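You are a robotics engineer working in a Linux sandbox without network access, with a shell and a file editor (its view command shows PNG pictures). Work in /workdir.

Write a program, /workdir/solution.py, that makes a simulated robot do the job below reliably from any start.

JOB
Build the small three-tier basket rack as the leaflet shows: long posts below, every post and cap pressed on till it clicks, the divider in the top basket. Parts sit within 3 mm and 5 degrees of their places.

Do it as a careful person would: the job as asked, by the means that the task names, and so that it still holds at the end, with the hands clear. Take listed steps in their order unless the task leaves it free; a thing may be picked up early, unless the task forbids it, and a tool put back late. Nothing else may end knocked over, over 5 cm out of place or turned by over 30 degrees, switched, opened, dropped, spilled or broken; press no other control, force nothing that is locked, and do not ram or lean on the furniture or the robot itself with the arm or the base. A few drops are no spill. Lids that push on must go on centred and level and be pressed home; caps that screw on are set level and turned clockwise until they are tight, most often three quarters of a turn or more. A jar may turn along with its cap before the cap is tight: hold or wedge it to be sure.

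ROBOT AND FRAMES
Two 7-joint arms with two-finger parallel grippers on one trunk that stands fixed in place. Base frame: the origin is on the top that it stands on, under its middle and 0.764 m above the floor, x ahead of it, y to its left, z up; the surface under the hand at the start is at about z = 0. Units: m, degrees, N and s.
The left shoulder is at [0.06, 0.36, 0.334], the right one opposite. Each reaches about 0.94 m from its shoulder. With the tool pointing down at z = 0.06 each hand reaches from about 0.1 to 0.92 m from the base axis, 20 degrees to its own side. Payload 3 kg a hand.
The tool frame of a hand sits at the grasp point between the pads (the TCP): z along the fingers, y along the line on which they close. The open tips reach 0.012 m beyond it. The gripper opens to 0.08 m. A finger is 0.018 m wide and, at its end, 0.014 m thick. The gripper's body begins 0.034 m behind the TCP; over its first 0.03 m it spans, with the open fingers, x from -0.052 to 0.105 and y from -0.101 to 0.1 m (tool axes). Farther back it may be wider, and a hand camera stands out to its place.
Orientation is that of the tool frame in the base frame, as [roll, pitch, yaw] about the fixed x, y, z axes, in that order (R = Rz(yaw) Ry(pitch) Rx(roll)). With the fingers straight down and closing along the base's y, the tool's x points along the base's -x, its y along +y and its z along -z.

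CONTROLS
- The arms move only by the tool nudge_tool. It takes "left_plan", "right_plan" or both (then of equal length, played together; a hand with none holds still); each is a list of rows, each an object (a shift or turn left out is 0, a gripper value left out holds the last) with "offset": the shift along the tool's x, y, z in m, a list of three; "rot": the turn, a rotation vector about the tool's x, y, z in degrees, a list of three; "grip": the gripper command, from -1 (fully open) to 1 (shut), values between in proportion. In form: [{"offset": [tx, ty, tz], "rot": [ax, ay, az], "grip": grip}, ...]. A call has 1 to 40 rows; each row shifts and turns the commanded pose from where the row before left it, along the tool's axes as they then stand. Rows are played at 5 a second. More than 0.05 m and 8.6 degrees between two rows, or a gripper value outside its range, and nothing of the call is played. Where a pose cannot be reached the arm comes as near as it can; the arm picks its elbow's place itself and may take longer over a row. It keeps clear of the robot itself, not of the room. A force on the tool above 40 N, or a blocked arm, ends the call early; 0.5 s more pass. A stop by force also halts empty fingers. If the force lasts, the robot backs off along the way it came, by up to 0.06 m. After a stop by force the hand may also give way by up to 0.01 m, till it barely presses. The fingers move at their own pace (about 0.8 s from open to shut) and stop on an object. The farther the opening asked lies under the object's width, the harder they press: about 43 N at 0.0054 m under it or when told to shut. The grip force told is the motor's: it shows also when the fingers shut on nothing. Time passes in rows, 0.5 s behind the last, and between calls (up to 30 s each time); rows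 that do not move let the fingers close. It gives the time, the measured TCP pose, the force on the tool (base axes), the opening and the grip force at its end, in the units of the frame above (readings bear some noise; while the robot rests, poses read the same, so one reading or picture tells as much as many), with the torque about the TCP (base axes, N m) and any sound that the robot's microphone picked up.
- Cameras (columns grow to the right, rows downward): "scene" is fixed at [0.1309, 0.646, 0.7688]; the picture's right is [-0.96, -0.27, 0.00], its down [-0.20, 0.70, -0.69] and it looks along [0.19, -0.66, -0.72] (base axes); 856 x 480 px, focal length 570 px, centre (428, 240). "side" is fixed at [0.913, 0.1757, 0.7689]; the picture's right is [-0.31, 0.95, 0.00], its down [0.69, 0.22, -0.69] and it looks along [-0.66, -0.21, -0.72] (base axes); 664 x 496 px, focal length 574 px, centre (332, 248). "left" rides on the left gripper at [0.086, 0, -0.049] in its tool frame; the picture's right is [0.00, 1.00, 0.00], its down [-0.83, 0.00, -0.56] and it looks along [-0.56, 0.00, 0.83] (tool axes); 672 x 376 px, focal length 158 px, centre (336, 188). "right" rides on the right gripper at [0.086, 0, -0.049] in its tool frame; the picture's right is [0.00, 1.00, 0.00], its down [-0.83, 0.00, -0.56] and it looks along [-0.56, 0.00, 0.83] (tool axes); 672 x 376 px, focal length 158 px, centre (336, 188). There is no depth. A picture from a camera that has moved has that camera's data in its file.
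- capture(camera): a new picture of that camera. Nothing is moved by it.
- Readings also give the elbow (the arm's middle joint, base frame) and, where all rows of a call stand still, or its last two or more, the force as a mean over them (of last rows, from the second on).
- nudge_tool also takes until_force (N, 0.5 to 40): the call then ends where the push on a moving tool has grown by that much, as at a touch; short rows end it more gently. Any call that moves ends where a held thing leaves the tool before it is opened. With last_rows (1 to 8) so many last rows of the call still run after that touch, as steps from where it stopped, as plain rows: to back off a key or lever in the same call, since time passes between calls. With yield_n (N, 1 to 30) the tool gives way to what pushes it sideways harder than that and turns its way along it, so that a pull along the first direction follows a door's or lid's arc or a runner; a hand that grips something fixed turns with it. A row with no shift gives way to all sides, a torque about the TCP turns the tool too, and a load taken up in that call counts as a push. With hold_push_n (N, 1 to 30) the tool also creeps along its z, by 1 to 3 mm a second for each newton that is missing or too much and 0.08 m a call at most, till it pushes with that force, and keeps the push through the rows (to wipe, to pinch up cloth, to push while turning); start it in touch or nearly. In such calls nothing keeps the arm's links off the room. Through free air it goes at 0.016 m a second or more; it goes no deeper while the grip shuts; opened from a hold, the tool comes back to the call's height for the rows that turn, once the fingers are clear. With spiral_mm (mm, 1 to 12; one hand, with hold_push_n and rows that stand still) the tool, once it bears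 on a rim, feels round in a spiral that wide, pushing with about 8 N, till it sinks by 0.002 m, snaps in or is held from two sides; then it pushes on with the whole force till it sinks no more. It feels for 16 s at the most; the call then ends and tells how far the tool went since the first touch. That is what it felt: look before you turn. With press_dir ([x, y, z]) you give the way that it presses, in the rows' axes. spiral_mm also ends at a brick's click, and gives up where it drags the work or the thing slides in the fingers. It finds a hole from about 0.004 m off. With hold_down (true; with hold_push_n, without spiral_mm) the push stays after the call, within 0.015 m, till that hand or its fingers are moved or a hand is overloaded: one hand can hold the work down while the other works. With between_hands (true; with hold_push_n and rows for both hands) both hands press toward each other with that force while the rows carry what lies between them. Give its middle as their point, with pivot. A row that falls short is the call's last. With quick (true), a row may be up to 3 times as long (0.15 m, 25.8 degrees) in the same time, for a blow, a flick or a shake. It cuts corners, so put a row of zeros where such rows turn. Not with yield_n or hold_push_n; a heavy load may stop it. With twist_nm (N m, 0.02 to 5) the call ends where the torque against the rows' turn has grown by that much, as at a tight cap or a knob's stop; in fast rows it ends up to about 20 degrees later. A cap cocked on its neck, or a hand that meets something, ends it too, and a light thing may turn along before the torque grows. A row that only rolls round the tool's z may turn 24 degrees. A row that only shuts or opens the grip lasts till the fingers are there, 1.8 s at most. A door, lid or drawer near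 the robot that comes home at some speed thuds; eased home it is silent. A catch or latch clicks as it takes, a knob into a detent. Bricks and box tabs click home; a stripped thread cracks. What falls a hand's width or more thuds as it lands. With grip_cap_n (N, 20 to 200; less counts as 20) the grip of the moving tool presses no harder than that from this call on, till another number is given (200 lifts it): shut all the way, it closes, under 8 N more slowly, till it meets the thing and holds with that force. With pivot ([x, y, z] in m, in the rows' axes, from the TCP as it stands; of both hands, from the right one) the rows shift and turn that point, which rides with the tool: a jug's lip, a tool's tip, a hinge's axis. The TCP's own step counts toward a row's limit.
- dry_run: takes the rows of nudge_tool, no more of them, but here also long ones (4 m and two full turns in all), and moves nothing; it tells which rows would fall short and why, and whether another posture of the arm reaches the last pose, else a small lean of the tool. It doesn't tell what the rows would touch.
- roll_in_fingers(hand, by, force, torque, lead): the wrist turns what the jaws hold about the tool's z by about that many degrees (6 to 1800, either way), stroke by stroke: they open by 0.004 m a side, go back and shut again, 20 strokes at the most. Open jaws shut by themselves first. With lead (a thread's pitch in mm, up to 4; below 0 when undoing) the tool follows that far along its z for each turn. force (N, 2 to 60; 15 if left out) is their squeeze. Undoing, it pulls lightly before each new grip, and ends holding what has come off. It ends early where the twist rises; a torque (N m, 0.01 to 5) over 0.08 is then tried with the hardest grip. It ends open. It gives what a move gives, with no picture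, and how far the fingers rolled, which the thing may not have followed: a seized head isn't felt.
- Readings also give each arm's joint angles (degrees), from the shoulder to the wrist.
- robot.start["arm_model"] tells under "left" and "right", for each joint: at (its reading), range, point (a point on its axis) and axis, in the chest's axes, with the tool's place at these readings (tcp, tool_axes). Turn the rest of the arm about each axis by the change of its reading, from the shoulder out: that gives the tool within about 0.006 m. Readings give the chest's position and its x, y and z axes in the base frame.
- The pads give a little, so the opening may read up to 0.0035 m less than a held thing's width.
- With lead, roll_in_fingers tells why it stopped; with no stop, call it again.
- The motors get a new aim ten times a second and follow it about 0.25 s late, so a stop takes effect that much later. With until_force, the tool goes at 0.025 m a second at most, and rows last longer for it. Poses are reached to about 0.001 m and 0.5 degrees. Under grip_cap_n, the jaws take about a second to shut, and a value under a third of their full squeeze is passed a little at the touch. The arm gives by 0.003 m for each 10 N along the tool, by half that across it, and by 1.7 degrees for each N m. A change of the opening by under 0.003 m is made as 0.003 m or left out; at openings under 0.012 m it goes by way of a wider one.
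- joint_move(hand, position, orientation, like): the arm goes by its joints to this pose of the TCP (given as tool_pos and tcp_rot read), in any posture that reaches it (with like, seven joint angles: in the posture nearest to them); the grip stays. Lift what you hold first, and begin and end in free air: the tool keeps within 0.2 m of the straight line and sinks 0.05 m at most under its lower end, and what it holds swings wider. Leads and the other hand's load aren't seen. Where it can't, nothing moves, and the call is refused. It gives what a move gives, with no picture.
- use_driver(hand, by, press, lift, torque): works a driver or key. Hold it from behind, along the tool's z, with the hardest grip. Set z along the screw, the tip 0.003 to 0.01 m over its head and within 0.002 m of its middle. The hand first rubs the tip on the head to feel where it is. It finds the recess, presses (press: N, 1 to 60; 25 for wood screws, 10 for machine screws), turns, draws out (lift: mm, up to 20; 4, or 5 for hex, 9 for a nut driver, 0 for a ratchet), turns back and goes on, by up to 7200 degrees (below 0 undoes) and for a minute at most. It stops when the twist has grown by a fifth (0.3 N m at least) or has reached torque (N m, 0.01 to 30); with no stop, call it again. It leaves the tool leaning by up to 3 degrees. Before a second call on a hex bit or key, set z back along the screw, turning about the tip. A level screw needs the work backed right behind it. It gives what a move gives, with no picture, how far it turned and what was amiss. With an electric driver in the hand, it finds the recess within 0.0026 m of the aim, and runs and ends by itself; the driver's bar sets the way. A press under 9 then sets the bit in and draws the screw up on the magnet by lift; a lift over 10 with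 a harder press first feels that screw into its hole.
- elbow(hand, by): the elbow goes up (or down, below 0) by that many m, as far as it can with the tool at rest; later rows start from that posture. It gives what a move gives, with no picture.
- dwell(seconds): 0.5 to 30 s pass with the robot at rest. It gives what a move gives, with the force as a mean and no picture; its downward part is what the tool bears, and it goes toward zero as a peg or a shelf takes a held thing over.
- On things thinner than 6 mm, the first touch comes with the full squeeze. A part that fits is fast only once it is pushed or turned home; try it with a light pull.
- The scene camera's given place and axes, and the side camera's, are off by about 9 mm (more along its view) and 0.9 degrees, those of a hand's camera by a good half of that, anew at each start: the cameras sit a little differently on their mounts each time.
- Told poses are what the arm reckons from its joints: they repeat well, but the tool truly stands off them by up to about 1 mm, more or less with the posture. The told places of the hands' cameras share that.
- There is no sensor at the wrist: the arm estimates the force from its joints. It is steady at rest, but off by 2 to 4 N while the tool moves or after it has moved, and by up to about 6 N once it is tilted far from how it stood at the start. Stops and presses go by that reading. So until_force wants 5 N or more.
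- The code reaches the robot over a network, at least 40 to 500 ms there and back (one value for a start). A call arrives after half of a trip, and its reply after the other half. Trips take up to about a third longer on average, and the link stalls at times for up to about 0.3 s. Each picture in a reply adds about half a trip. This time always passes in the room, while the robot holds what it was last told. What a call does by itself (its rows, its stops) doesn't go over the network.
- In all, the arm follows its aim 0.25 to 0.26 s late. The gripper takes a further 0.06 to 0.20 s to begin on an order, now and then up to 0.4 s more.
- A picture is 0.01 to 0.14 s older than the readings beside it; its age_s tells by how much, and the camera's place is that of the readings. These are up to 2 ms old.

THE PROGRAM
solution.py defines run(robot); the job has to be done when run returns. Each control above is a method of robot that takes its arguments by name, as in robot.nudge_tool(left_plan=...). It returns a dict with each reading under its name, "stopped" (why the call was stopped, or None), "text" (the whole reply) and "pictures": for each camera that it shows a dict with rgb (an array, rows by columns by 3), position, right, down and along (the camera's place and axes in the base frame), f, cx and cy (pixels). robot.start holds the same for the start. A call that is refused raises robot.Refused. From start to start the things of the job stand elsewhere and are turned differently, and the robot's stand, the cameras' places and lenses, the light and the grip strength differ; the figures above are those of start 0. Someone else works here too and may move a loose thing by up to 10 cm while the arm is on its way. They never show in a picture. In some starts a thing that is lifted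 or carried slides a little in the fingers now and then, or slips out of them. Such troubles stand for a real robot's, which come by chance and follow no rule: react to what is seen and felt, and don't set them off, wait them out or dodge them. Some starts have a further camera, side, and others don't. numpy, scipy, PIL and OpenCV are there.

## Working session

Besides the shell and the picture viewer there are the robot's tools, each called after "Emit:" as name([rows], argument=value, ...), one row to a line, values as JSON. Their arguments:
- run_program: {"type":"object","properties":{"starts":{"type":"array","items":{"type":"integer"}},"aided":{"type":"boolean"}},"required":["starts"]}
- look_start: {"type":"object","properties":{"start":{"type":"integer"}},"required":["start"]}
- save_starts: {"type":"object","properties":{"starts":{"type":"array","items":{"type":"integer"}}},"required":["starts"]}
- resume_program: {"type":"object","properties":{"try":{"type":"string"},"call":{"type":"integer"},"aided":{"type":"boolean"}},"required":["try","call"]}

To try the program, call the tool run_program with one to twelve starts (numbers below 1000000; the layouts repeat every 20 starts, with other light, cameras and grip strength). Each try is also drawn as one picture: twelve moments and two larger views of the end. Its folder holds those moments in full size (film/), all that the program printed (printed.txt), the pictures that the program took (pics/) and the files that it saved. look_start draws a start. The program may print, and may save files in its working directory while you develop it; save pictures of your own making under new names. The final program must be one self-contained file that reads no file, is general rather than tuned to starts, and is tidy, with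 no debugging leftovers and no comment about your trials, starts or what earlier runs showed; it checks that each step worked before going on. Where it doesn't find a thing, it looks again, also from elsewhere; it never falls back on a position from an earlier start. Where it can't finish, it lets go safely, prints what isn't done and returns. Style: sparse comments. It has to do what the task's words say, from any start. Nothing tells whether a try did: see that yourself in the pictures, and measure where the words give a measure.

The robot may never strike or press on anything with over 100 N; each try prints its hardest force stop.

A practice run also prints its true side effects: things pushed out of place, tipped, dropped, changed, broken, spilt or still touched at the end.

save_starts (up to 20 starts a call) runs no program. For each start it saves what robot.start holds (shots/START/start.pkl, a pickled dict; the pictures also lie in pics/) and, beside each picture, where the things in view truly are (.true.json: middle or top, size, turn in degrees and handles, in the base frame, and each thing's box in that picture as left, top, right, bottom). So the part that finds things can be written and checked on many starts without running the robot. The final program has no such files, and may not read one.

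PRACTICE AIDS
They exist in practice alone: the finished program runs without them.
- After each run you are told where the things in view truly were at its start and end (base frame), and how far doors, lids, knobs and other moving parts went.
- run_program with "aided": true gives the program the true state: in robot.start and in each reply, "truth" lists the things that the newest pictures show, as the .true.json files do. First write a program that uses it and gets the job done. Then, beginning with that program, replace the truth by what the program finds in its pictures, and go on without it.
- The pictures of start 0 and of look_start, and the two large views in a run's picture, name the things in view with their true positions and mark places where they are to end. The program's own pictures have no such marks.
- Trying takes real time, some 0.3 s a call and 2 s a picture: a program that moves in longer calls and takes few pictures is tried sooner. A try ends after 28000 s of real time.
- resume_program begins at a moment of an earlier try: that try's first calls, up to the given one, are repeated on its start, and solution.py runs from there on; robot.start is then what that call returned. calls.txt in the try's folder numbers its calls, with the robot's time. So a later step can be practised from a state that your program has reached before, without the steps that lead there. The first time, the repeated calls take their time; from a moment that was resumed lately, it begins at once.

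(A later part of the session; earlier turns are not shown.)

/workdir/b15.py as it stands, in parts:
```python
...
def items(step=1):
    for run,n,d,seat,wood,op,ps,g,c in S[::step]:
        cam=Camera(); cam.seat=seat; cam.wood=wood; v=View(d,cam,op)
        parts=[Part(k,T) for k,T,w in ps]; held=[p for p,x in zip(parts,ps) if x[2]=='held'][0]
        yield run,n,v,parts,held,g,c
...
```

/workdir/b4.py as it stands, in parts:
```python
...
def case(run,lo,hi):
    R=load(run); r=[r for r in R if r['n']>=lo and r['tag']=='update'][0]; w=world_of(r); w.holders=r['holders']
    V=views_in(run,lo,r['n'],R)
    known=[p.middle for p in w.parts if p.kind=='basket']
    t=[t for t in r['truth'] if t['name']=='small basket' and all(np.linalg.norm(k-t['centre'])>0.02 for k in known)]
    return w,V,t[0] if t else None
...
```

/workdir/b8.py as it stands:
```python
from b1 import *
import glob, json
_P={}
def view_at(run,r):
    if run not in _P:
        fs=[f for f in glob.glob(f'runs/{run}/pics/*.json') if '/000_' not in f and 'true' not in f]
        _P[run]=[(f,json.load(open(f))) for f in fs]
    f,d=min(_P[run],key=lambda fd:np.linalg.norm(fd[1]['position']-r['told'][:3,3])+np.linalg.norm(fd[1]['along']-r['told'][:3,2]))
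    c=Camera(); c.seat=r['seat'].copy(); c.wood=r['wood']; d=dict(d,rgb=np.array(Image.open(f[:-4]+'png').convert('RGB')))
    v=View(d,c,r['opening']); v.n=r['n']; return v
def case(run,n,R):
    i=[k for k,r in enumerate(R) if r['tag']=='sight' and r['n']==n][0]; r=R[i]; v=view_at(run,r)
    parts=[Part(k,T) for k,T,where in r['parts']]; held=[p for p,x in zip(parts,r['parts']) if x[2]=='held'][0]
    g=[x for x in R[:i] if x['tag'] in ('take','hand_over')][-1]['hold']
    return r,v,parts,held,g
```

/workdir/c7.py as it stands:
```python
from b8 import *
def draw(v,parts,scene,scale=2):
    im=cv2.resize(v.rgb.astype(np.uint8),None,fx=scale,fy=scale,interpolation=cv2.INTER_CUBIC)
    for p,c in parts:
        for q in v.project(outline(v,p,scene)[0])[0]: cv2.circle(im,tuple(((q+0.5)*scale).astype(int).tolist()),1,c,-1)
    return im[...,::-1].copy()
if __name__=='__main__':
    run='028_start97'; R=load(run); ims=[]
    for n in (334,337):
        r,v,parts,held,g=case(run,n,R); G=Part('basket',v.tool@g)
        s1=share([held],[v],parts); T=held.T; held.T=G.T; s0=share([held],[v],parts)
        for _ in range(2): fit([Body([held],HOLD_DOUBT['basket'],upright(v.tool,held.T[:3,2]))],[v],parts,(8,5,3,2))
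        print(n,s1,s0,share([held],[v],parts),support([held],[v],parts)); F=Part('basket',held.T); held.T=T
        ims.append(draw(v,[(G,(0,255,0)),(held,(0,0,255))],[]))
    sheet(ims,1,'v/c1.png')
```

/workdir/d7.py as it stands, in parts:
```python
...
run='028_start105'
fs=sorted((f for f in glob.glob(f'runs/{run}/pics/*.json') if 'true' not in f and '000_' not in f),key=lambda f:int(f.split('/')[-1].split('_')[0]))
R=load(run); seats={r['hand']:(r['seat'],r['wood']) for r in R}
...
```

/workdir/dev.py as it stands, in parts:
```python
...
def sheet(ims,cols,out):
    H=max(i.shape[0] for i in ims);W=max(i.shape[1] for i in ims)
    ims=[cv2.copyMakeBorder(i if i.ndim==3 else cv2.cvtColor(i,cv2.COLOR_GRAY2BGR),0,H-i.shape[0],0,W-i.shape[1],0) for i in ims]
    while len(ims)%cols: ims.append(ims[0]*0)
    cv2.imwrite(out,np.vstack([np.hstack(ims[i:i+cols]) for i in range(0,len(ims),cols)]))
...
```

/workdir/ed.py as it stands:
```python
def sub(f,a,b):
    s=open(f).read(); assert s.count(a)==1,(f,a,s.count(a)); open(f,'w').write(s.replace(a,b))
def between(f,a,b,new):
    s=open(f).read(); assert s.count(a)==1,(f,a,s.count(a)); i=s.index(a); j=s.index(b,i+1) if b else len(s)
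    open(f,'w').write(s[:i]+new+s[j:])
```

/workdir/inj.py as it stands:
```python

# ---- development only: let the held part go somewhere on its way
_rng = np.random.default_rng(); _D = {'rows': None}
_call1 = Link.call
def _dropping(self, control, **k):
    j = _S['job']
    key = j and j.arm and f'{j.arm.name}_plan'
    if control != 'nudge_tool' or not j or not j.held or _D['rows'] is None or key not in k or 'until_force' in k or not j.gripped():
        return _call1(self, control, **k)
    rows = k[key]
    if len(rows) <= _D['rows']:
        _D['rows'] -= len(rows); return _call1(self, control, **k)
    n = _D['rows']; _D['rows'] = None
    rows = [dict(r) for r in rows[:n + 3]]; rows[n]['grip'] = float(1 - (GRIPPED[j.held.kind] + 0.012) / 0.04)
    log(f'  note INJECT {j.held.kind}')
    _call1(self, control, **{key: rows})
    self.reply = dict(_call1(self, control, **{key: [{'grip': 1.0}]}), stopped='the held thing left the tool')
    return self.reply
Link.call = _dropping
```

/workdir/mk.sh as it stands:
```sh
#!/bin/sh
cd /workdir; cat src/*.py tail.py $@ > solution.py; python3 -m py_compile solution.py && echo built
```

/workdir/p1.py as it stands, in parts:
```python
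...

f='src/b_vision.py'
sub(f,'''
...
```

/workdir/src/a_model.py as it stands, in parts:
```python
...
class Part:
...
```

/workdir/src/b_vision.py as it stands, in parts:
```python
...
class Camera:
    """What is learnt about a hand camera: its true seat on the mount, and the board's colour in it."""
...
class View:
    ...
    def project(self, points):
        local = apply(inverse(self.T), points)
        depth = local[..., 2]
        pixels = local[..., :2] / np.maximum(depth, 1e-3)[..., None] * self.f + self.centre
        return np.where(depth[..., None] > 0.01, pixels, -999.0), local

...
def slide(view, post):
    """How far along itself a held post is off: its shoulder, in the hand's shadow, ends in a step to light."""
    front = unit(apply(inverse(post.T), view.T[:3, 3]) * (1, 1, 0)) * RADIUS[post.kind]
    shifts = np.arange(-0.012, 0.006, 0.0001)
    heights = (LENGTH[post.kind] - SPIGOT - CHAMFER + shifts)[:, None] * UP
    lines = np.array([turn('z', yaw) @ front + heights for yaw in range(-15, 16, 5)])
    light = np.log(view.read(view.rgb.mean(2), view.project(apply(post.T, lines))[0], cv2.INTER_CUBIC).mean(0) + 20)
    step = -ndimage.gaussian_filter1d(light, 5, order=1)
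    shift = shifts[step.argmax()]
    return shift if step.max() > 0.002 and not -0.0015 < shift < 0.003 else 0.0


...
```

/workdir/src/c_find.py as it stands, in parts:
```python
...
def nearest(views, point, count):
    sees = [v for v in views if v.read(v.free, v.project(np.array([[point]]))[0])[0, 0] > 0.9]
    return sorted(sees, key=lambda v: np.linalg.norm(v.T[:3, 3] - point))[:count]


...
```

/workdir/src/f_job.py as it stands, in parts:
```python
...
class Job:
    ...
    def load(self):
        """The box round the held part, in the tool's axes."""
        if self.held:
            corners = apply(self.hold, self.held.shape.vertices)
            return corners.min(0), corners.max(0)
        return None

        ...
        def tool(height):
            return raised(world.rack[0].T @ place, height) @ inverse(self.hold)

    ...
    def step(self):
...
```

```bash
cd /workdir && sed -n 180,184p runs/031_start108/log.txt | cut -c1-170; grep -n "^take cap" runs/031_start108/log.txt | cut -c1-150; cat > d9.py <<'E'
from c7 import *
ims=[]
run='031_start108'; R=load(run)
r=[x for x in R if x['tag']=='take trouble'][0]; v=view_at(run,r); parts=[Part(k,T) for k,T,_ in r['parts']]
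im=draw(v,[(p,(0,255,0)) for p in parts if p.kind=='cap'],parts,2); ims.append(im[200:752,340:1000])
print([(p.middle*1000).round(1) for p in parts if p.kind=='cap'])
run='031_start112'; R=load(run)
for n in (576,586):
    r,v,parts,held,g=case(run,n,R); G=Part(held.kind,v.tool@g); print(n,slide(v,G))
    im=draw(v,[(G,(0,255,0)),(held,(0,0,255))],[],4); ims.append(cv2.resize(im[550:1350,870:1830],(660,552)))
sheet(ims,3,'v/c1.png')
E
python3 d9.py 0
```

```text
  #163 look right bias[0.5 0.1 0.6]
take cap [489.1 -92.   20. ] left cost 5.1 yaw -0 pitch -0 lean 0 open 27 spot [ 200. -180.    9.] lean 0
  #164 t320 r4 [440.  119.3 136.6] F[-1.8 -0.4 -0.6] w26.8   
  #165 t322 r8 [427.4 -97.3 241.4] F[-2.4  0.  -0.8] w26.8   
  #166 t325 r10 [ 412.2 -375.7  376.3] F[-2.2 -0.7  1.9] w26.8  [ 14 -38 -14 147  -9  71   9] 
105:take cap [472.4  47.   20.3] right cost 0.8 yaw 20 pitch -0 lean 0 open 27 spot [480. 120.   9.] lean 0
128:take cap [421.1  10.1  20.3] right cost 1.7 yaw 170 pitch 0 lean 0 open 27 spot [460.  80.   9.] lean 0
156:take cap [412.8 -86.   20.2] right cost 2.2 yaw 110 pitch -0 lean 0 open 27 spot [440. 120.   9.] lean 0
181:take cap [489.1 -92.   20. ] left cost 5.1 yaw -0 pitch -0 lean 0 open 27 spot [ 200. -180.    9.] lean 0
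529:take cap [479.2 120.5  19.9] right cost 1.7 yaw -20 pitch -0 lean 0 open 27 spot [460. 240.   9.] lean 0
556:take cap [439.8 120.4  20.2] left cost 1.8 yaw -140 pitch -10 lean 0 open 27 spot [440. 280.   9.] lean 0
589:take cap [458.3  81.   20.1] right cost 1.9 yaw -160 pitch 0 lean 0 open 27 spot [400. 280.   9.] lean 0
621:take cap [488.7 -92.1  20.2] right cost 4.8 yaw 10 pitch -0 lean 0 open 27 spot [360. 300.   9.] lean 0
940:take cap [439.8 281.1  20. ] left cost 3.5 yaw -40 pitch 0 lean 0 open 27
996:take cap [460.4 240.1  19.9] left cost 3.7 yaw -130 pitch 10 lean 0 open 27
1036:take cap [399.8 280.1  20. ] left cost 3.9 yaw -60 pitch -0 lean 0 open 27
1082:take cap [360.3 301.9  20. ] left cost 4.5 yaw -20 pitch 20 lean 0 open 27
[array([459.2,  81. ,  19.9]), array([479.9, 120.4,  19.9]), array([440.2, 119.9,  20. ]), array([488.9, -92.2,  20. ])]
576 0.0
586 0.004199999999999902
```

View /workdir/v/c1.png

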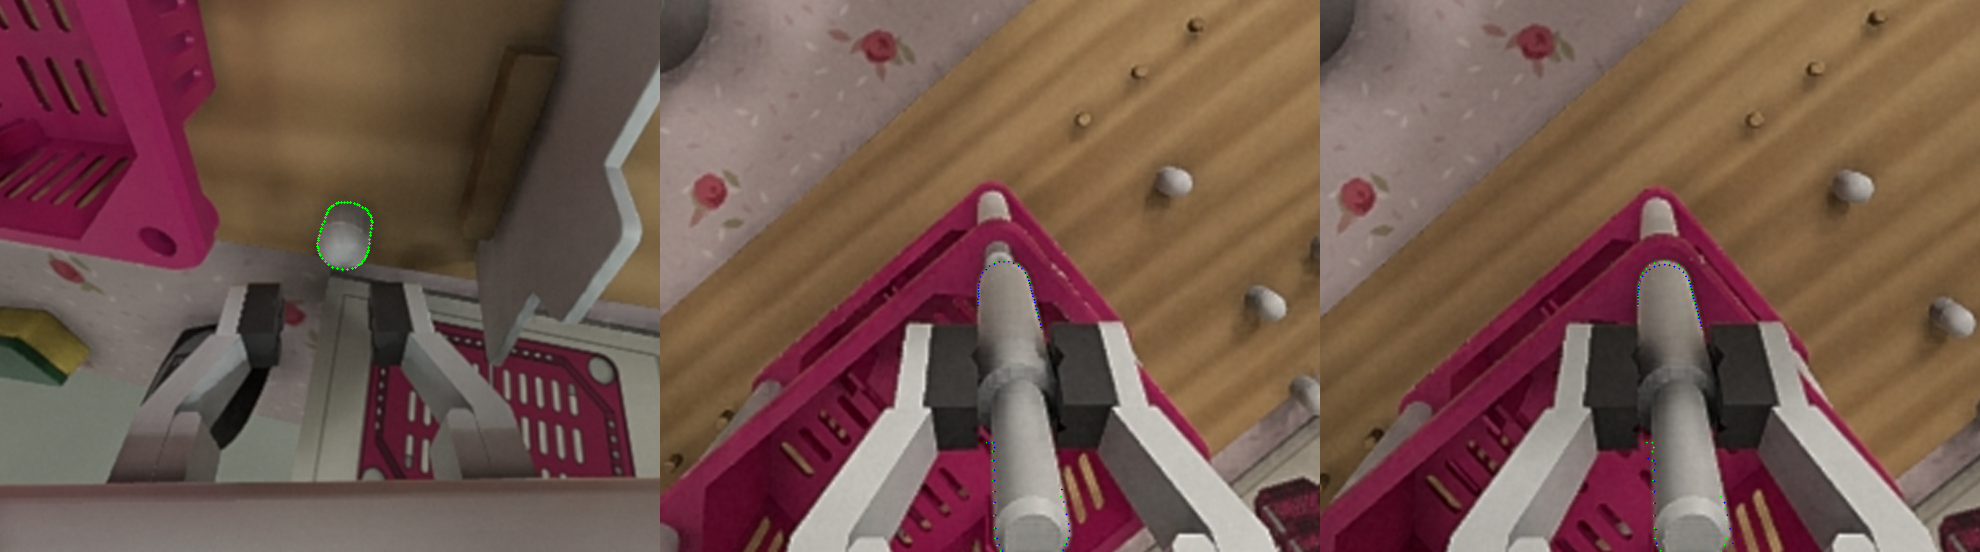

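```bash
cd /workdir && python3 - <<'E'
from ed import *
sub('src/b_vision.py',"return shift if step.max() > 0.002 and not -0.0015 < shift < 0.003 else 0.0","return shift if step.max() > 0.002 and shift < -0.0015 else 0.0")
sub('src/b_vision.py','"""How far along itself a held post is off: its shoulder','"""How far a held post has slid down, if at all: its shoulder')
E
cat > cfg.py <<'E'
DROPS = {('divider', False): (1,)}
if _rng.random() < 0.35: DROPS[('basket', False)] = (int(_rng.integers(1, 3)),)
ROWS = {'basket': (0, 30), 'short post': (0, 18), 'cap': (0, 20), 'divider': (0, 20), 'long post': (0, 16)}
FORCE = lambda j: None
STOP = lambda j: False
_S['limit'] = 2600
E
./mk.sh inj.py inj2.py cfg.py; rm -rf runs/028_*/pics
```

```text
built
```

Emit:
run_program(starts=[0,2,3,5,7,10,14], aided=true)

```text
start 0: the program ran to its end; ended at 1132 s after 825 calls; force stops 0; side effects: none; picture: runs/032_start0/film.png
truly, at the start (base frame, m): small footed basket middle [0.31, 0.02, 0.041], turned -90.0 degrees; small basket middle [0.41, 0.265, 0.032], turned -90.0 degrees; small basket middle [0.41, -0.225, 0.032], turned -90.0 degrees; basket divider middle [0.45, -0.04, 0.035], turned -90.0 degrees; long post middle [0.26, 0.185, 0.06], turned -90.0 degrees; long post middle [0.26, 0.235, 0.06], turned -90.0 degrees; long post middle [0.26, 0.285, 0.06], turned -90.0 degrees; long post middle [0.26, 0.335, 0.06], turned -90.0 degrees; short post middle [0.26, -0.145, 0.05], turned -90.0 degrees; short post middle [0.26, -0.195, 0.05], turned -90.0 degrees; short post middle [0.26, -0.245, 0.05], turned -90.0 degrees; short post middle [0.26, -0.295, 0.05], turned -90.0 degrees; post cap middle [0.43, -0.087, 0.02], turned 64.0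 degrees; post cap middle [0.505, 0.167, 0.02], turned 63.0 degrees; post cap middle [0.479, 0.107, 0.02], turned -170.0 degrees; post cap middle [0.306, 0.217, 0.02], turned -78.0 degrees
truly, at the end (base frame, m): small footed basket middle [0.311, 0.019, 0.041], turned -90.0 degrees; small basket middle [0.311, 0.019, 0.127], turned 90.0 degrees; small basket middle [0.311, 0.019, 0.198], turned 90.0 degrees; basket divider middle [0.31, 0.02, 0.204], turned -90.0 degrees; long post middle [0.366, -0.068, 0.111], turned -99.0 degrees; long post middle [0.366, 0.106, 0.111], turned -18.0 degrees; long post middle [0.256, 0.106, 0.111], turned 171.0 degrees; long post middle [0.256, -0.068, 0.111], turned -170.0 degrees; short post middle [0.256, 0.106, 0.192], turned 11.0 degrees; short post middle [0.366, -0.068, 0.192], turned 138.0 degrees; short post middle [0.366, 0.106, 0.192], turned -71.0 degrees; short post middle [0.256, -0.068, 0.192], turned 29.0 degrees; post cap middle [0.366, -0.067, 0.232], turned 34.0 degrees; post cap middle [0.256, 0.106, 0.232], turned -88.0 degrees; post cap middle [0.366, 0.106, 0.232], turned -59.0 degrees; post cap middle [0.256, -0.068, 0.232], turned -146.0 degrees
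Looking again: the left hand met something.
The rack is built.
cpu 117 calls 824

start 2: the program ran to its end; ended at 1279 s after 833 calls; force stops 0; side effects: none; picture: runs/032_start2/film.png
truly, at the start (base frame, m): small footed basket middle [0.302, 0.019, 0.041], turned -92.0 degrees; small basket middle [0.408, 0.262, 0.032], turned -92.0 degrees; small basket middle [0.436, -0.24, 0.032], turned 11.0 degrees; basket divider middle [0.44, -0.044, 0.035], turned -92.0 degrees; long post middle [0.256, 0.186, 0.06], turned -92.0 degrees; long post middle [0.258, 0.236, 0.06], turned -92.0 degrees; long post middle [0.259, 0.286, 0.06], turned -92.0 degrees; long post middle [0.26, 0.336, 0.06], turned -92.0 degrees; short post middle [0.247, -0.144, 0.05], turned -92.0 degrees; short post middle [0.246, -0.194, 0.05], turned -92.0 degrees; short post middle [0.244, -0.244, 0.05], turned -92.0 degrees; short post middle [0.243, -0.294, 0.05], turned -92.0 degrees; post cap middle [0.296, 0.181, 0.02], turned -32.0 degrees; post cap middle [0.41, -0.096, 0.02], turned 139.0 degrees; post cap middle [0.414, 0.038, 0.02], turned -11.0 degrees; post cap middle [0.471, -0.103, 0.02], turned -71.0 degrees
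truly, at the end (base frame, m): small footed basket middle [0.301, 0.02, 0.041], turned -94.0 degrees; small basket middle [0.301, 0.02, 0.127], turned 86.0 degrees; small basket middle [0.301, 0.02, 0.198], turned -94.0 degrees; basket divider middle [0.303, 0.02, 0.204], turned -94.0 degrees; long post middle [0.35, -0.071, 0.111], turned -105.0 degrees; long post middle [0.362, 0.103, 0.111], turned -26.0 degrees; long post middle [0.253, 0.111, 0.111], turned 164.0 degrees; long post middle [0.24, -0.063, 0.111], turned -177.0 degrees; short post middle [0.253, 0.111, 0.192], turned -45.0 degrees; short post middle [0.35, -0.071, 0.192], turned -148.0 degrees; short post middle [0.362, 0.103, 0.192], turned -76.0 degrees; short post middle [0.24, -0.063, 0.192], turned 35.0 degrees; post cap middle [0.35, -0.071, 0.232], turned -106.0 degrees; post cap middle [0.253, 0.111, 0.232], turned 165.0 degrees; post cap middle [0.24, -0.063, 0.232], turned -75.0 degrees; post cap middle [0.362, 0.103, 0.232], turned -165.0 degrees
Looking again: left arm: the held thing left the tool.
The rack is built.
cpu 170 calls 832

start 3: the program ran to its end; ended at 2601 s after 1317 calls; force stops 0; side effects: none; picture: runs/032_start3/film.png
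truly, at the start (base frame, m): small footed basket middle [0.31, 0.02, 0.041], turned -90.0 degrees; small basket middle [0.41, 0.265, 0.032], turned -90.0 degrees; small basket middle [0.41, -0.225, 0.032], turned -90.0 degrees; basket divider middle [0.45, -0.04, 0.035], turned -90.0 degrees; long post middle [0.26, 0.185, 0.06], turned -90.0 degrees; long post middle [0.26, 0.235, 0.06], turned -90.0 degrees; long post middle [0.26, 0.285, 0.06], turned -90.0 degrees; long post middle [0.26, 0.335, 0.06], turned -90.0 degrees; short post middle [0.26, -0.145, 0.05], turned -90.0 degrees; short post middle [0.26, -0.195, 0.05], turned -90.0 degrees; short post middle [0.26, -0.245, 0.05], turned -90.0 degrees; short post middle [0.26, -0.295, 0.05], turned -90.0 degrees; post cap middle [0.507, 0.124, 0.02], turned 13.0 degrees; post cap middle [0.423, -0.068, 0.02], turned 142.0 degrees; post cap middle [0.467, 0.091, 0.02], turned -14.0 degrees; post cap middle [0.468, 0.008, 0.02], turned -126.0 degrees
truly, at the end (base frame, m): small footed basket middle [0.311, 0.018, 0.041], turned -91.0 degrees; small basket middle [0.311, 0.018, 0.127], turned 89.0 degrees; small basket middle [0.311, 0.019, 0.198], turned 89.0 degrees; basket divider middle [0.443, -0.005, 0.018], turned 90.0 degrees; long post middle [0.365, -0.07, 0.111], turned -102.0 degrees; long post middle [0.367, 0.104, 0.111], turned -45.0 degrees; long post middle [0.257, 0.106, 0.111], turned 148.0 degrees; long post middle [0.255, -0.068, 0.111], turned -151.0 degrees; short post middle [0.257, 0.106, 0.192], turned 10.0 degrees; short post middle [0.365, -0.07, 0.192], turned 140.0 degrees; short post middle [0.367, 0.104, 0.192], turned -81.0 degrees; short post middle [0.255, -0.068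, 0.192], turned 28.0 degrees; post cap middle [0.255, -0.068, 0.232], turned -88.0 degrees; post cap middle [0.367, 0.104, 0.232], turned 133.0 degrees; post cap middle [0.365, -0.07, 0.232], turned 25.0 degrees; post cap middle [0.257, 0.106, 0.232], turned 144.0 degrees
Looking again: left arm: the held thing left the tool.
Looking again: no divider is within reach.
Looking again: no divider is within reach.
  if not self.play(self.between(self.aim, goal) + [goal], **options):
           ~~~~~~~~~^^^^^^^^^^^^^^^^^^^^^^^^^^^^^^^^^^^^^^^^^^^^^^^^^^
  File "solution.py", line 866, in play
    reply = self.link.call('nudge_tool', **{f'{self.name}_plan': rows}, **options)
  File "solution.py", line 2308, in _dropping
    return _call1(self, control, **k)
  File "solution.py", line 2211, in call
    if r['time'] > _S.get('limit', 2000): raise RuntimeError('development time limit')
                                          ^^^^^^^^^^^^^^^^^^^^^^^^^^^^^^^^^^^^^^^^^^^^
RuntimeError: development time limit

cpu 311 calls 1316

start 5: the program ran to its end; ended at 2602 s after 1416 calls; force stops 0; side effects: none; picture: runs/032_start5/film.png
truly, at the start (base frame, m): small footed basket middle [0.31, 0.02, 0.041], turned -90.0 degrees; small basket middle [0.419, 0.281, 0.032], turned 95.0 degrees; small basket middle [0.41, -0.225, 0.032], turned -90.0 degrees; basket divider middle [0.45, -0.04, 0.035], turned -90.0 degrees; long post middle [0.26, 0.185, 0.06], turned -90.0 degrees; long post middle [0.26, 0.235, 0.06], turned -90.0 degrees; long post middle [0.26, 0.285, 0.06], turned -90.0 degrees; long post middle [0.26, 0.335, 0.06], turned -90.0 degrees; short post middle [0.26, -0.145, 0.05], turned -90.0 degrees; short post middle [0.26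, -0.195, 0.05], turned -90.0 degrees; short post middle [0.26, -0.245, 0.05], turned -90.0 degrees; short post middle [0.26, -0.295, 0.05], turned -90.0 degrees; post cap middle [0.311, 0.235, 0.02], turned 39.0 degrees; post cap middle [0.441, -0.067, 0.02], turned 63.0 degrees; post cap middle [0.471, 0.021, 0.02], turned 8.0 degrees; post cap middle [0.425, 0.016, 0.02], turned 135.0 degrees
truly, at the end (base frame, m): small footed basket middle [0.309, 0.023, 0.041], turned -90.0 degrees; small basket middle [0.309, 0.023, 0.127], turned 90.0 degrees; small basket middle [0.309, 0.023, 0.198], turned 90.0 degrees; basket divider middle [0.484, -0.07, 0.021], turned 173.0 degrees; long post middle [0.365, -0.064, 0.111], turned -101.0 degrees; long post middle [0.364, 0.11, 0.111], turned -22.0 degrees; long post middle [0.254, 0.11, 0.111], turned 105.0 degrees; long post middle [0.255, -0.064, 0.111], turned -168.0 degrees; short post middle [0.254, 0.11, 0.192], turned 10.0 degrees; short post middle [0.365, -0.064, 0.192], turned -151.0 degrees; short post middle [0.364, 0.11, 0.192], turned -80.0 degrees; short post middle [0.255, -0.064, 0.192], turned 30.0 degrees; post cap middle [0.255, -0.064, 0.232], turned 69.0 degrees; post cap middle [0.254, 0.11, 0.232], turned 123.0 degrees; post cap middle [0.364, 0.11, 0.232], turned -113.0 degrees; post cap middle [0.365, -0.064, 0.232], turned -33.0 degrees
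Looking again: right arm: stopped in row 7 (right hand): the held thing left the tool; the commanded pose is now the measured one.
Looking again: right arm: the held thing left the tool.
Looking again: the divider is no longer where it was.
Looking again: no divider is within reach.
Looking again: no divider is within reach.
Looking again: no divider is within reach.
Looking again: no divider is within reach.
Looking again: no divider is within reach.
Looking again: no divider is within reach.
  if not self.play(self.between(self.aim, goal) + [goal], **options):
           ~~~~~~~~~^^^^^^^^^^^^^^^^^^^^^^^^^^^^^^^^^^^^^^^^^^^^^^^^^^
  File "solution.py", line 866, in play
    reply = self.link.call('nudge_tool', **{f'{self.name}_plan': rows}, **options)
  File "solution.py", line 2308, in _dropping
    return _call1(self, control, **k)
  File "solution.py", line 2211, in call
    if r['time'] > _S.get('limit', 2000): raise RuntimeError('development time limit')
                                          ^^^^^^^^^^^^^^^^^^^^^^^^^^^^^^^^^^^^^^^^^^^^
RuntimeError: development time limit

cpu 509 calls 1416

start 7: the program ran to its end; ended at 1981 s after 1089 calls; force stops 0; side effects: none; picture: runs/032_start7/film.png
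truly, at the start (base frame, m): small footed basket middle [0.306, -0.061, 0.041], turned -90.0 degrees; small basket middle [0.404, 0.184, 0.032], turned -90.0 degrees; small basket middle [0.408, -0.305, 0.032], turned -90.0 degrees; basket divider middle [0.446, -0.12, 0.035], turned -90.0 degrees; long post middle [0.254, 0.103, 0.06], turned -90.0 degrees; long post middle [0.254, 0.153, 0.06], turned -90.0 degrees; long post middle [0.253, 0.203, 0.06], turned -90.0 degrees; long post middle [0.253, 0.253, 0.06], turned -90.0 degrees; short post middle [0.257, -0.227, 0.05], turned -90.0 degrees; short post middle [0.258, -0.277, 0.05], turned -90.0 degrees; short post middle [0.258, -0.327, 0.05], turned -90.0 degrees; short post middle [0.258, -0.377, 0.05], turned -90.0 degrees; post cap middle [0.433, 0.023, 0.02], turned 144.0 degrees; post cap middle [0.296, -0.232, 0.02], turned 119.0 degrees; post cap middle [0.401, -0.078, 0.02], turned 133.0 degrees; post cap middle [0.45, -0.147, 0.02], turned -135.0 degrees
truly, at the end (base frame, m): small footed basket middle [0.306, -0.068, 0.041], turned -89.0 degrees; small basket middle [0.306, -0.068, 0.127], turned 91.0 degrees; small basket middle [0.306, -0.067, 0.198], turned -89.0 degrees; basket divider middle [0.306, -0.038, 0.21], turned 93.0 degrees; long post middle [0.36, 0.02, 0.111], turned -28.0 degrees; long post middle [0.25, 0.018, 0.111], turned 161.0 degrees; long post middle [0.362, -0.154, 0.111], turned -108.0 degrees; long post middle [0.252, -0.156, 0.111], turned -80.0 degrees; short post middle [0.252, -0.156, 0.192], turned -59.0 degrees; short post middle [0.36, 0.02, 0.192], turned -57.0 degrees; short post middle [0.362, -0.154, 0.192], turned -149.0 degrees; short post middle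 [0.25, 0.018, 0.192], turned 12.0 degrees; post cap middle [0.36, 0.02, 0.232], turned 51.0 degrees; post cap middle [0.25, 0.018, 0.232], turned 58.0 degrees; post cap middle [0.362, -0.154, 0.232], turned 59.0 degrees; post cap middle [0.252, -0.156, 0.232], turned -37.0 degrees
Looking again: the cap is no longer where it was.
Looking again: left arm: stopped in row 9 (left hand): the held thing left the tool; the commanded pose is now the measured one.
Looking again: left arm: the held thing left the tool.
Looking again: left arm: the held thing left the tool.
Looking again: no divider is within reach.
Looking again: the fingers did not shut on the divider as they should.
Looking again: no divider is within reach.
Looking again: no divider is within reach.
Looking again: no divider is within reach.
Looking again: no divider is within reach.
Looking again: no divider is within reach.
Looking again: no divider is within reach.
Looking again: no divider is within reach.
Not done: divider (1).
cpu 394 calls 1087

start 10: the program ran to its end; ended at 2602 s after 1627 calls; force stops 0; side effects: none; picture: runs/032_start10/film.png
truly, at the start (base frame, m): small footed basket middle [0.31, 0.02, 0.041], turned -90.0 degrees; small basket middle [0.41, 0.265, 0.032], turned -90.0 degrees; small basket middle [0.406, -0.21, 0.032], turned 81.0 degrees; basket divider middle [0.45, -0.04, 0.035], turned -90.0 degrees; long post middle [0.26, 0.185, 0.06], turned -90.0 degrees; long post middle [0.26, 0.235, 0.06], turned -90.0 degrees; long post middle [0.26, 0.285, 0.06], turned -90.0 degrees; long post middle [0.26, 0.335, 0.06], turned -90.0 degrees; short post middle [0.26, -0.145, 0.05], turned -90.0 degrees; short post middle [0.26, -0.195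, 0.05], turned -90.0 degrees; short post middle [0.26, -0.245, 0.05], turned -90.0 degrees; short post middle [0.26, -0.295, 0.05], turned -90.0 degrees; post cap middle [0.316, 0.186, 0.02], turned 22.0 degrees; post cap middle [0.43, 0.027, 0.02], turned -103.0 degrees; post cap middle [0.509, 0.216, 0.02], turned -29.0 degrees; post cap middle [0.472, 0.101, 0.02], turned -141.0 degrees
truly, at the end (base frame, m): small footed basket middle [0.312, 0.02, 0.041], turned -89.0 degrees; small basket middle [0.312, 0.02, 0.127], turned -89.0 degrees; small basket middle [0.312, 0.02, 0.198], turned 91.0 degrees; basket divider middle [0.496, 0.04, 0.011], turned -158.0 degrees; long post middle [0.368, -0.066, 0.111], turned -101.0 degrees; long post middle [0.366, 0.108, 0.111], turned -18.0 degrees; long post middle [0.256, 0.106, 0.111], turned 110.0 degrees; long post middle [0.258, -0.068, 0.111], turned -169.0 degrees; short post middle [0.256, 0.106, 0.192], turned 11.0 degrees; short post middle [0.368, -0.066, 0.192], turned 141.0 degrees; short post middle [0.366, 0.108, 0.192], turned -80.0 degrees; short post middle [0.258, -0.068, 0.192], turned 31.0 degrees; post cap middle [0.368, -0.066, 0.232], turned -106.0 degrees; post cap middle [0.258, -0.068, 0.232], turned -112.0 degrees; post cap middle [0.256, 0.106, 0.232], turned -177.0 degrees; post cap middle [0.366, 0.108, 0.232], turned -44.0 degrees
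Looking again: right arm: stopped in row 7 (right hand): the held thing left the tool; the commanded pose is now the measured one.
Looking again: the cap is no longer where it was.
Looking again: right arm: the held thing left the tool.
Looking again: left arm: the held thing left the tool.
Looking again: no divider is within reach.
Looking again: no divider is within reach.
Looking again: no divider is within reach.
Looking again: no divider is within reach.
Looking again: no divider is within reach.
Looking again: no divider is within reach.
Looking again: no divider is within reach.
Looking again: no divider is within reach.
  if not self.play(self.between(self.aim, goal) + [goal], **options):
           ~~~~~~~~~^^^^^^^^^^^^^^^^^^^^^^^^^^^^^^^^^^^^^^^^^^^^^^^^^^
  File "solution.py", line 866, in play
    reply = self.link.call('nudge_tool', **{f'{self.name}_plan': rows}, **options)
  File "solution.py", line 2308, in _dropping
    return _call1(self, control, **k)
  File "solution.py", line 2211, in call
    if r['time'] > _S.get('limit', 2000): raise RuntimeError('development time limit')
                                          ^^^^^^^^^^^^^^^^^^^^^^^^^^^^^^^^^^^^^^^^^^^^
RuntimeError: development time limit

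cpu 459 calls 1627

start 14: the program ran to its end; ended at 2601 s after 1667 calls; force stops 0; side effects: none; picture: runs/032_start14/film.png
truly, at the start (base frame, m): small footed basket middle [0.308, 0.026, 0.041], turned -90.0 degrees; small basket middle [0.407, 0.271, 0.032], turned -90.0 degrees; small basket middle [0.408, -0.219, 0.032], turned -90.0 degrees; basket divider middle [0.448, -0.034, 0.035], turned -90.0 degrees; long post middle [0.257, 0.191, 0.06], turned -90.0 degrees; long post middle [0.257, 0.241, 0.06], turned -90.0 degrees; long post middle [0.257, 0.291, 0.06], turned -90.0 degrees; long post middle [0.257, 0.341, 0.06], turned -90.0 degrees; short post middle [0.258, -0.139, 0.05], turned -90.0 degrees; short post middle [0.258, -0.189, 0.05], turned -90.0 degrees; short post middle [0.258, -0.239, 0.05], turned -90.0 degrees; short post middle [0.258, -0.289, 0.05], turned -90.0 degrees; post cap middle [0.43, -0.088, 0.02], turned -113.0 degrees; post cap middle [0.503, -0.109, 0.02], turned -153.0 degrees; post cap middle [0.509, -0.146, 0.02], turned -6.0 degrees; post cap middle [0.484, 0.006, 0.02], turned -24.0 degrees
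truly, at the end (base frame, m): small footed basket middle [0.309, 0.027, 0.041], turned -90.0 degrees; small basket middle [0.309, 0.026, 0.127], turned 90.0 degrees; small basket middle [0.308, 0.027, 0.198], turned 90.0 degrees; basket divider middle [0.535, -0.002, 0.058], turned -85.0 degrees; long post middle [0.364, -0.06, 0.111], turned -100.0 degrees; long post middle [0.364, 0.114, 0.111], turned -19.0 degrees; long post middle [0.254, 0.114, 0.111], turned 161.0 degrees; long post middle [0.254, -0.06, 0.111], turned -180.0 degrees; short post middle [0.254, 0.114, 0.192], turned 0.0 degrees; short post middle [0.364, -0.06, 0.192], turned -151.0 degrees; short post middle [0.364, 0.114, 0.192], turned -80.0 degrees; short post middle [0.254, -0.06, 0.192], turned 29.0 degrees; post cap middle [0.364, 0.114, 0.232], turned 77.0 degrees; post cap middle [0.254, -0.06, 0.232], turned -83.0 degrees; post cap middle [0.254, 0.114, 0.232], turned -107.0 degrees; post cap middle [0.364, -0.06, 0.232], turned 173.0 degrees
Looking again: the cap is no longer where it was.
Looking again: right arm: the held thing left the tool.
Looking again: no divider is within reach.
Looking again: no divider is within reach.
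Looking again: no divider is within reach.
Looking again: no divider is within reach.
Looking again: no divider is within reach.
Looking again: no divider is within reach.
Looking again: no divider is within reach.
Looking again: no divider is within reach.
  if not self.play(self.between(self.aim, goal) + [goal], **options):
           ~~~~~~~~~^^^^^^^^^^^^^^^^^^^^^^^^^^^^^^^^^^^^^^^^^^^^^^^^^^
  File "solution.py", line 866, in play
    reply = self.link.call('nudge_tool', **{f'{self.name}_plan': rows}, **options)
  File "solution.py", line 2308, in _dropping
    return _call1(self, control, **k)
  File "solution.py", line 2211, in call
    if r['time'] > _S.get('limit', 2000): raise RuntimeError('development time limit')
                                          ^^^^^^^^^^^^^^^^^^^^^^^^^^^^^^^^^^^^^^^^^^^^
RuntimeError: development time limit

cpu 420 calls 1666
```

```bash
cd /workdir; for s in 2 3 5 7 10 14; do echo "== $s"; awk '/INJECT divider/{p=1} p' runs/032_start$s/log.txt | grep -E "^(take|shift|roll|hand_over|put_down|mount|TROUBLE)|truth divider|  truth est|planned in [1-9]" | cut -c1-175 | sed "s/{'turn.*//" | uniq | head -14; done
```

```text
== 2
TROUBLE in mount: left arm: the held thing left the tool
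== 3
TROUBLE in mount: left arm: the held thing left the tool
  truth divider est [443.4  -4.4  19.6] axis [ 0.39  0.89 -0.22] true [443.  -5.  18.] {'yaw': 90.0, 'tilt': 101}
  planned in 3 s
roll divider [443.4  -4.4  19.6] left cost 3.9 yaw -165 pitch -30 lean 103 open 0 spot [433.2 212.4  25.3] lean 103
  truth est [444.1  -3.4  18.9] axis [ 0.4   0.89 -0.22] true [443.  -5.  18.] {'yaw': 90.0, 'tilt': 101}
  truth divider est [443.4  -4.5  19.8] axis [ 0.39  0.89 -0.22] true [443.  -5.  18.] {'yaw': 90.0, 'tilt': 101}
  planned in 4 s
roll divider [443.4  -4.5  19.8] right cost 5.2 yaw 165 pitch -30 lean 103 open 0 spot [433.3 212.3  25.5] lean 103
  truth est [443.1  -4.4  18.1] axis [ 0.4   0.89 -0.22] true [443.  -5.  18.] {'yaw': 90.0, 'tilt': 101}
== 5
TROUBLE in mount: right arm: the held thing left the tool
  truth divider est [264.9 242.7  35. ] axis [0. 0. 1.] true [484. -70.  21.] {'yaw': 173.0, 'tilt': 97}
  planned in 1 s
take divider [264.9 242.7  35. ] right cost 2.6 yaw 129 pitch 15 lean 0 open 16
TROUBLE in take: the divider is no longer where it was
== 7
TROUBLE in mount: left arm: the held thing left the tool
  truth divider est [304.3 -39.3 205.3] axis [-0.06  0.99 -0.15] true [305. -40. 204.] {'yaw': 94.0, 'tilt': 98}
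  planned in 2 s
  truth divider est [304.4 -39.3 205.6] axis [-0.06  0.99 -0.15] true [305. -40. 204.] {'yaw': 94.0, 'tilt': 98}
take divider [304.4 -39.3 205.6] left cost 3.5 yaw -176 pitch -8 lean 98 open 52 spot [306.  -65.  209.4] lean 98
  truth est [304.9 -39.2 205.2] axis [-0.06  0.99 -0.15] true [305. -40. 204.] {'yaw': 94.0, 'tilt': 98}
TROUBLE in take: the fingers did not shut on the divider as they should
  truth divider est [305.9 -37.1 210.8] axis [-0.03  0.72 -0.69] true [306. -38. 210.] {'yaw': 93.0, 'tilt': 133}
  planned in 2 s
  truth divider est [305.9 -37.1 210.8] axis [-0.03  0.73 -0.69] true [306. -38. 210.] {'yaw': 93.0, 'tilt': 133}
  planned in 2 s
  truth divider est [305.8 -37.  210.9] axis [-0.03  0.73 -0.69] true [306. -38. 210.] {'yaw': 93.0, 'tilt': 133}
  planned in 2 s
  truth divider est [305.8 -37.  210.9] axis [-0.03  0.73 -0.69] true [306. -38. 210.] {'yaw': 93.0, 'tilt': 133}
== 10
TROUBLE in mount: left arm: the held thing left the tool
  truth divider est [493.   39.7  24.7] axis [0.72 0.43 0.54] true [496.  40.  11.] {'yaw': -158.0, 'tilt': 90}
== 14
TROUBLE in mount: right arm: the held thing left the tool
```

```bash
cd /workdir && cat > d10.py <<'E'
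from c7 import *
def files(run):
    return sorted((f for f in glob.glob(f'runs/{run}/pics/*.json') if 'true' not in f and '000_' not in f),key=lambda f:int(f.split('/')[-1].split('_')[0]))
def views_of(run,a,b):
    R=load(run); seats={r['hand']:(r['seat'],r['wood']) for r in R}; out=[]
    for f in files(run):
        n=int(f.split('/')[-1].split('_')[0])
        if a<=n<=b:
            d=json.load(open(f)); c=Camera(); c.seat,c.wood=seats['left' if 'left' in f else 'right']
            v=View(dict(d,rgb=np.array(Image.open(f[:-4]+'png').convert('RGB'))),c,0.08); v.n=n; out.append(v)
    return out
END={3:(0.443,-0.005,0.018),5:(0.484,-0.07,0.021),7:(0.306,-0.038,0.21),10:(0.496,0.04,0.011),14:(0.535,-0.002,0.058)}
if __name__=='__main__':
    ims=[]
    for s,P in END.items():
        run=f'032_start{s}'; last=int(files(run)[-1].split('/')[-1].split('_')[0]); V=views_of(run,last-110,last); P=np.array(P); k=0
        for v in nearest(V,P,12)[::3][:4]:
            x,y=(v.project(P[None])[0][0]).astype(int); im=cv2.copyMakeBorder(v.rgb.astype(np.uint8),70,70,80,80,0)[y:y+110+30,x:x+160][15:125]
            im=cv2.resize(im,None,fx=2,fy=2,interpolation=cv2.INTER_CUBIC)[...,::-1].copy(); cv2.putText(im,f'{s}',(2,14),0,0.5,(0,255,0)); ims.append(im); k+=1
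        ims+=[ims[-1]*0]*(4-k)
    sheet(ims,4,'v/c1.png')
E
python3 d10.py 0
```

```text
(no output)
```

View /workdir/v/c1.png

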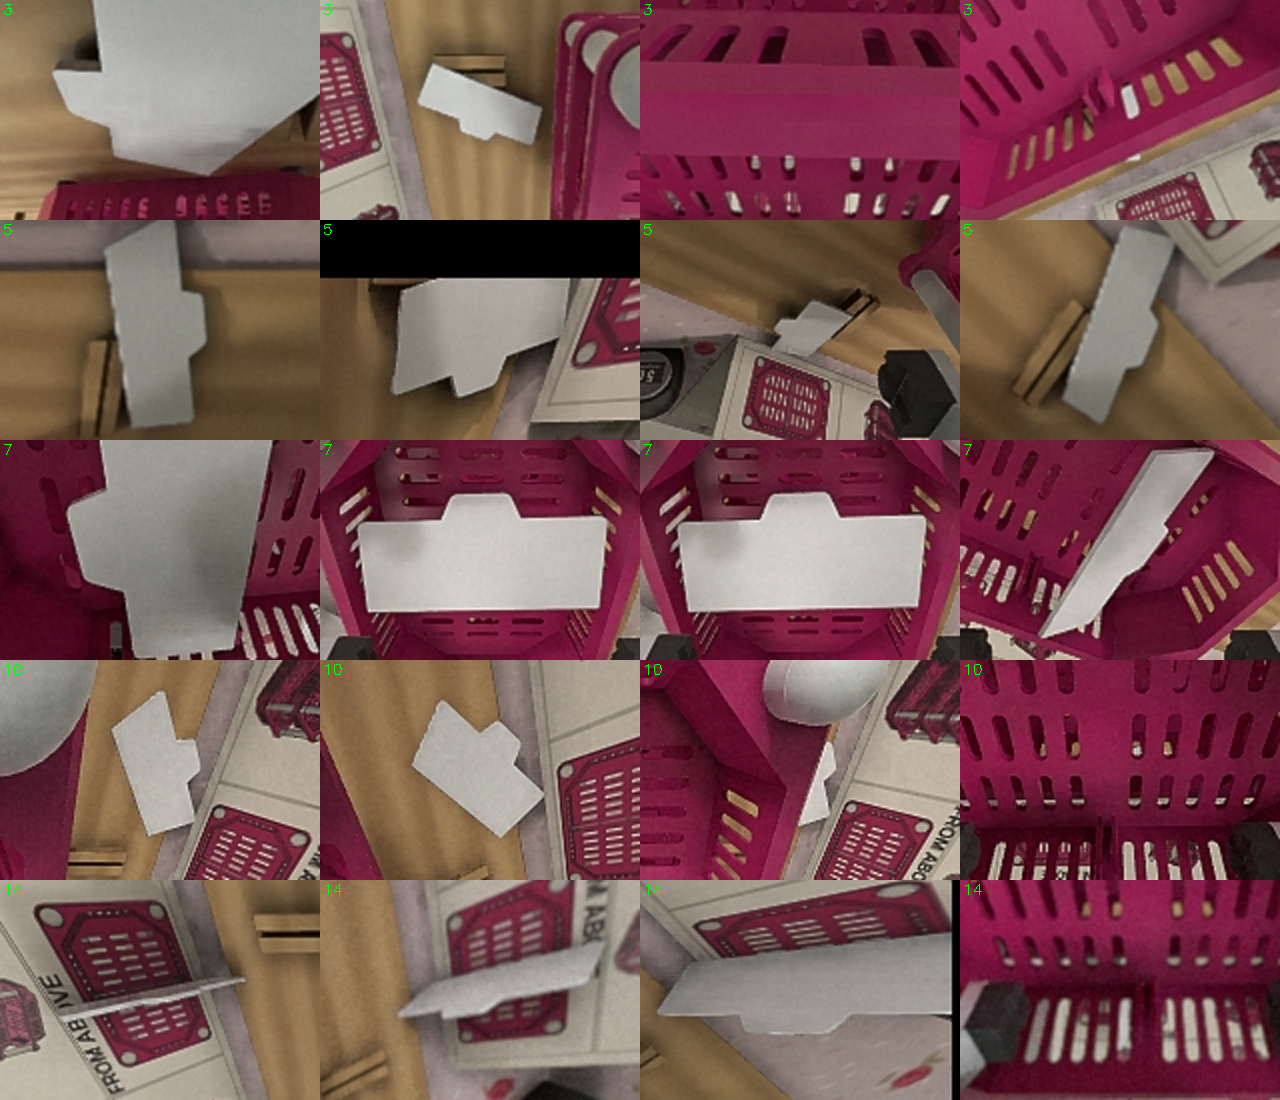

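```bash
cd /workdir && wc -l src/*.py && diff -r src src_bak_ctx12 | head -40; cat mk.sh; ls
```

```text
   219 src/a_model.py
   248 src/b_vision.py
   286 src/c_find.py
   232 src/d_arm.py
   572 src/e_plan.py
   640 src/f_job.py
  2197 total
diff -r src/b_vision.py src_bak_ctx12/b_vision.py
216c216
<     """How far a held post has slid down, if at all: its shoulder, in the hand's shadow, ends in a step to light."""
---
>     """How far along itself a held post is off: its shoulder, in the hand's shadow, ends in a step to light."""
224c224
<     return shift if step.max() > 0.002 and shift < -0.0015 else 0.0
---
>     return shift if step.max() > 0.002 and not -0.0015 < shift < 0.003 else 0.0
#!/bin/sh
cd /workdir; cat src/*.py tail.py $@ > solution.py; python3 -m py_compile solution.py && echo built
__pycache__
a1.py
a2.py
a3.py
a4.py
a5.py
b1.py
b10.py
b11.py
b12.py
b13.py
b14.py
b15.py
b16.py
b17.py
b18.py
b19.py
b2.py
b3.py
b4.py
b5.py
b6.py
b7.py
b8.py
b9.py
base.py
c1.py
c2.py
c3.py
c4.py
c5.py
c6.py
c7.py
c8.py
c9.py
cfg.py
chk.py
d1.py
d10.py
d2.py
d3.py
d4.py
d5.py
d6.py
d7.py
d8.py
d9.py
dev.py
dm.py
e1.py
e2.py
e3.py
e4.py
e5.py
ed.py
exp.py
exp_swing.py
fa.py
fb.py
geo.py
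inj.py
inj2.py
k0.npy
lg.py
lim.py
mk.sh
mont.py
nd.py
p1.py
p2.py
p3.py
p_edit1.py
p_edit2.py
p_edit3.py
p_edit4.py
p_edit5.py
pics
q1.py
q2.py
q3.py
q4.py
res.py
res2.py
runs
sh.sh
sh_.py
shots
sl.py
snaps.py
snaps2.py
solution.py
src
src_bak_ctx10
src_bak_ctx11
src_bak_ctx12
src_bak_ctx5
src_bak_ctx6
src_bak_ctx7
src_bak_ctx8
src_bak_ctx9
start0
state.txt
summ.py
sv.py
t1.py
t2.py
t3.py
t4.py
t4b.py
t5.py
t6.py
t7.py
t8.py
tail.py
u1.py
u10.py
u11.py
u12.py
u13.py
u14.py
u15.py
u16.py
u2.py
u3.py
u4.py
u5.py
u6.py
u7.py
u8.py
u9.py
v
w1.py
w2.py
w3.py
wr.py
x0.npy
x1.py
x2.py
x3.py
x4.py
x5.py
x6.py
x7.py
x8.py
y1.py
y2.py
y3.py
y4.py
y5.py
y6.py
y7.py
z1.py
z2.py
z2a.txt
z2b.txt
z3.py
z4.py
z5.py
z6.py
z7.py
z8.py
```

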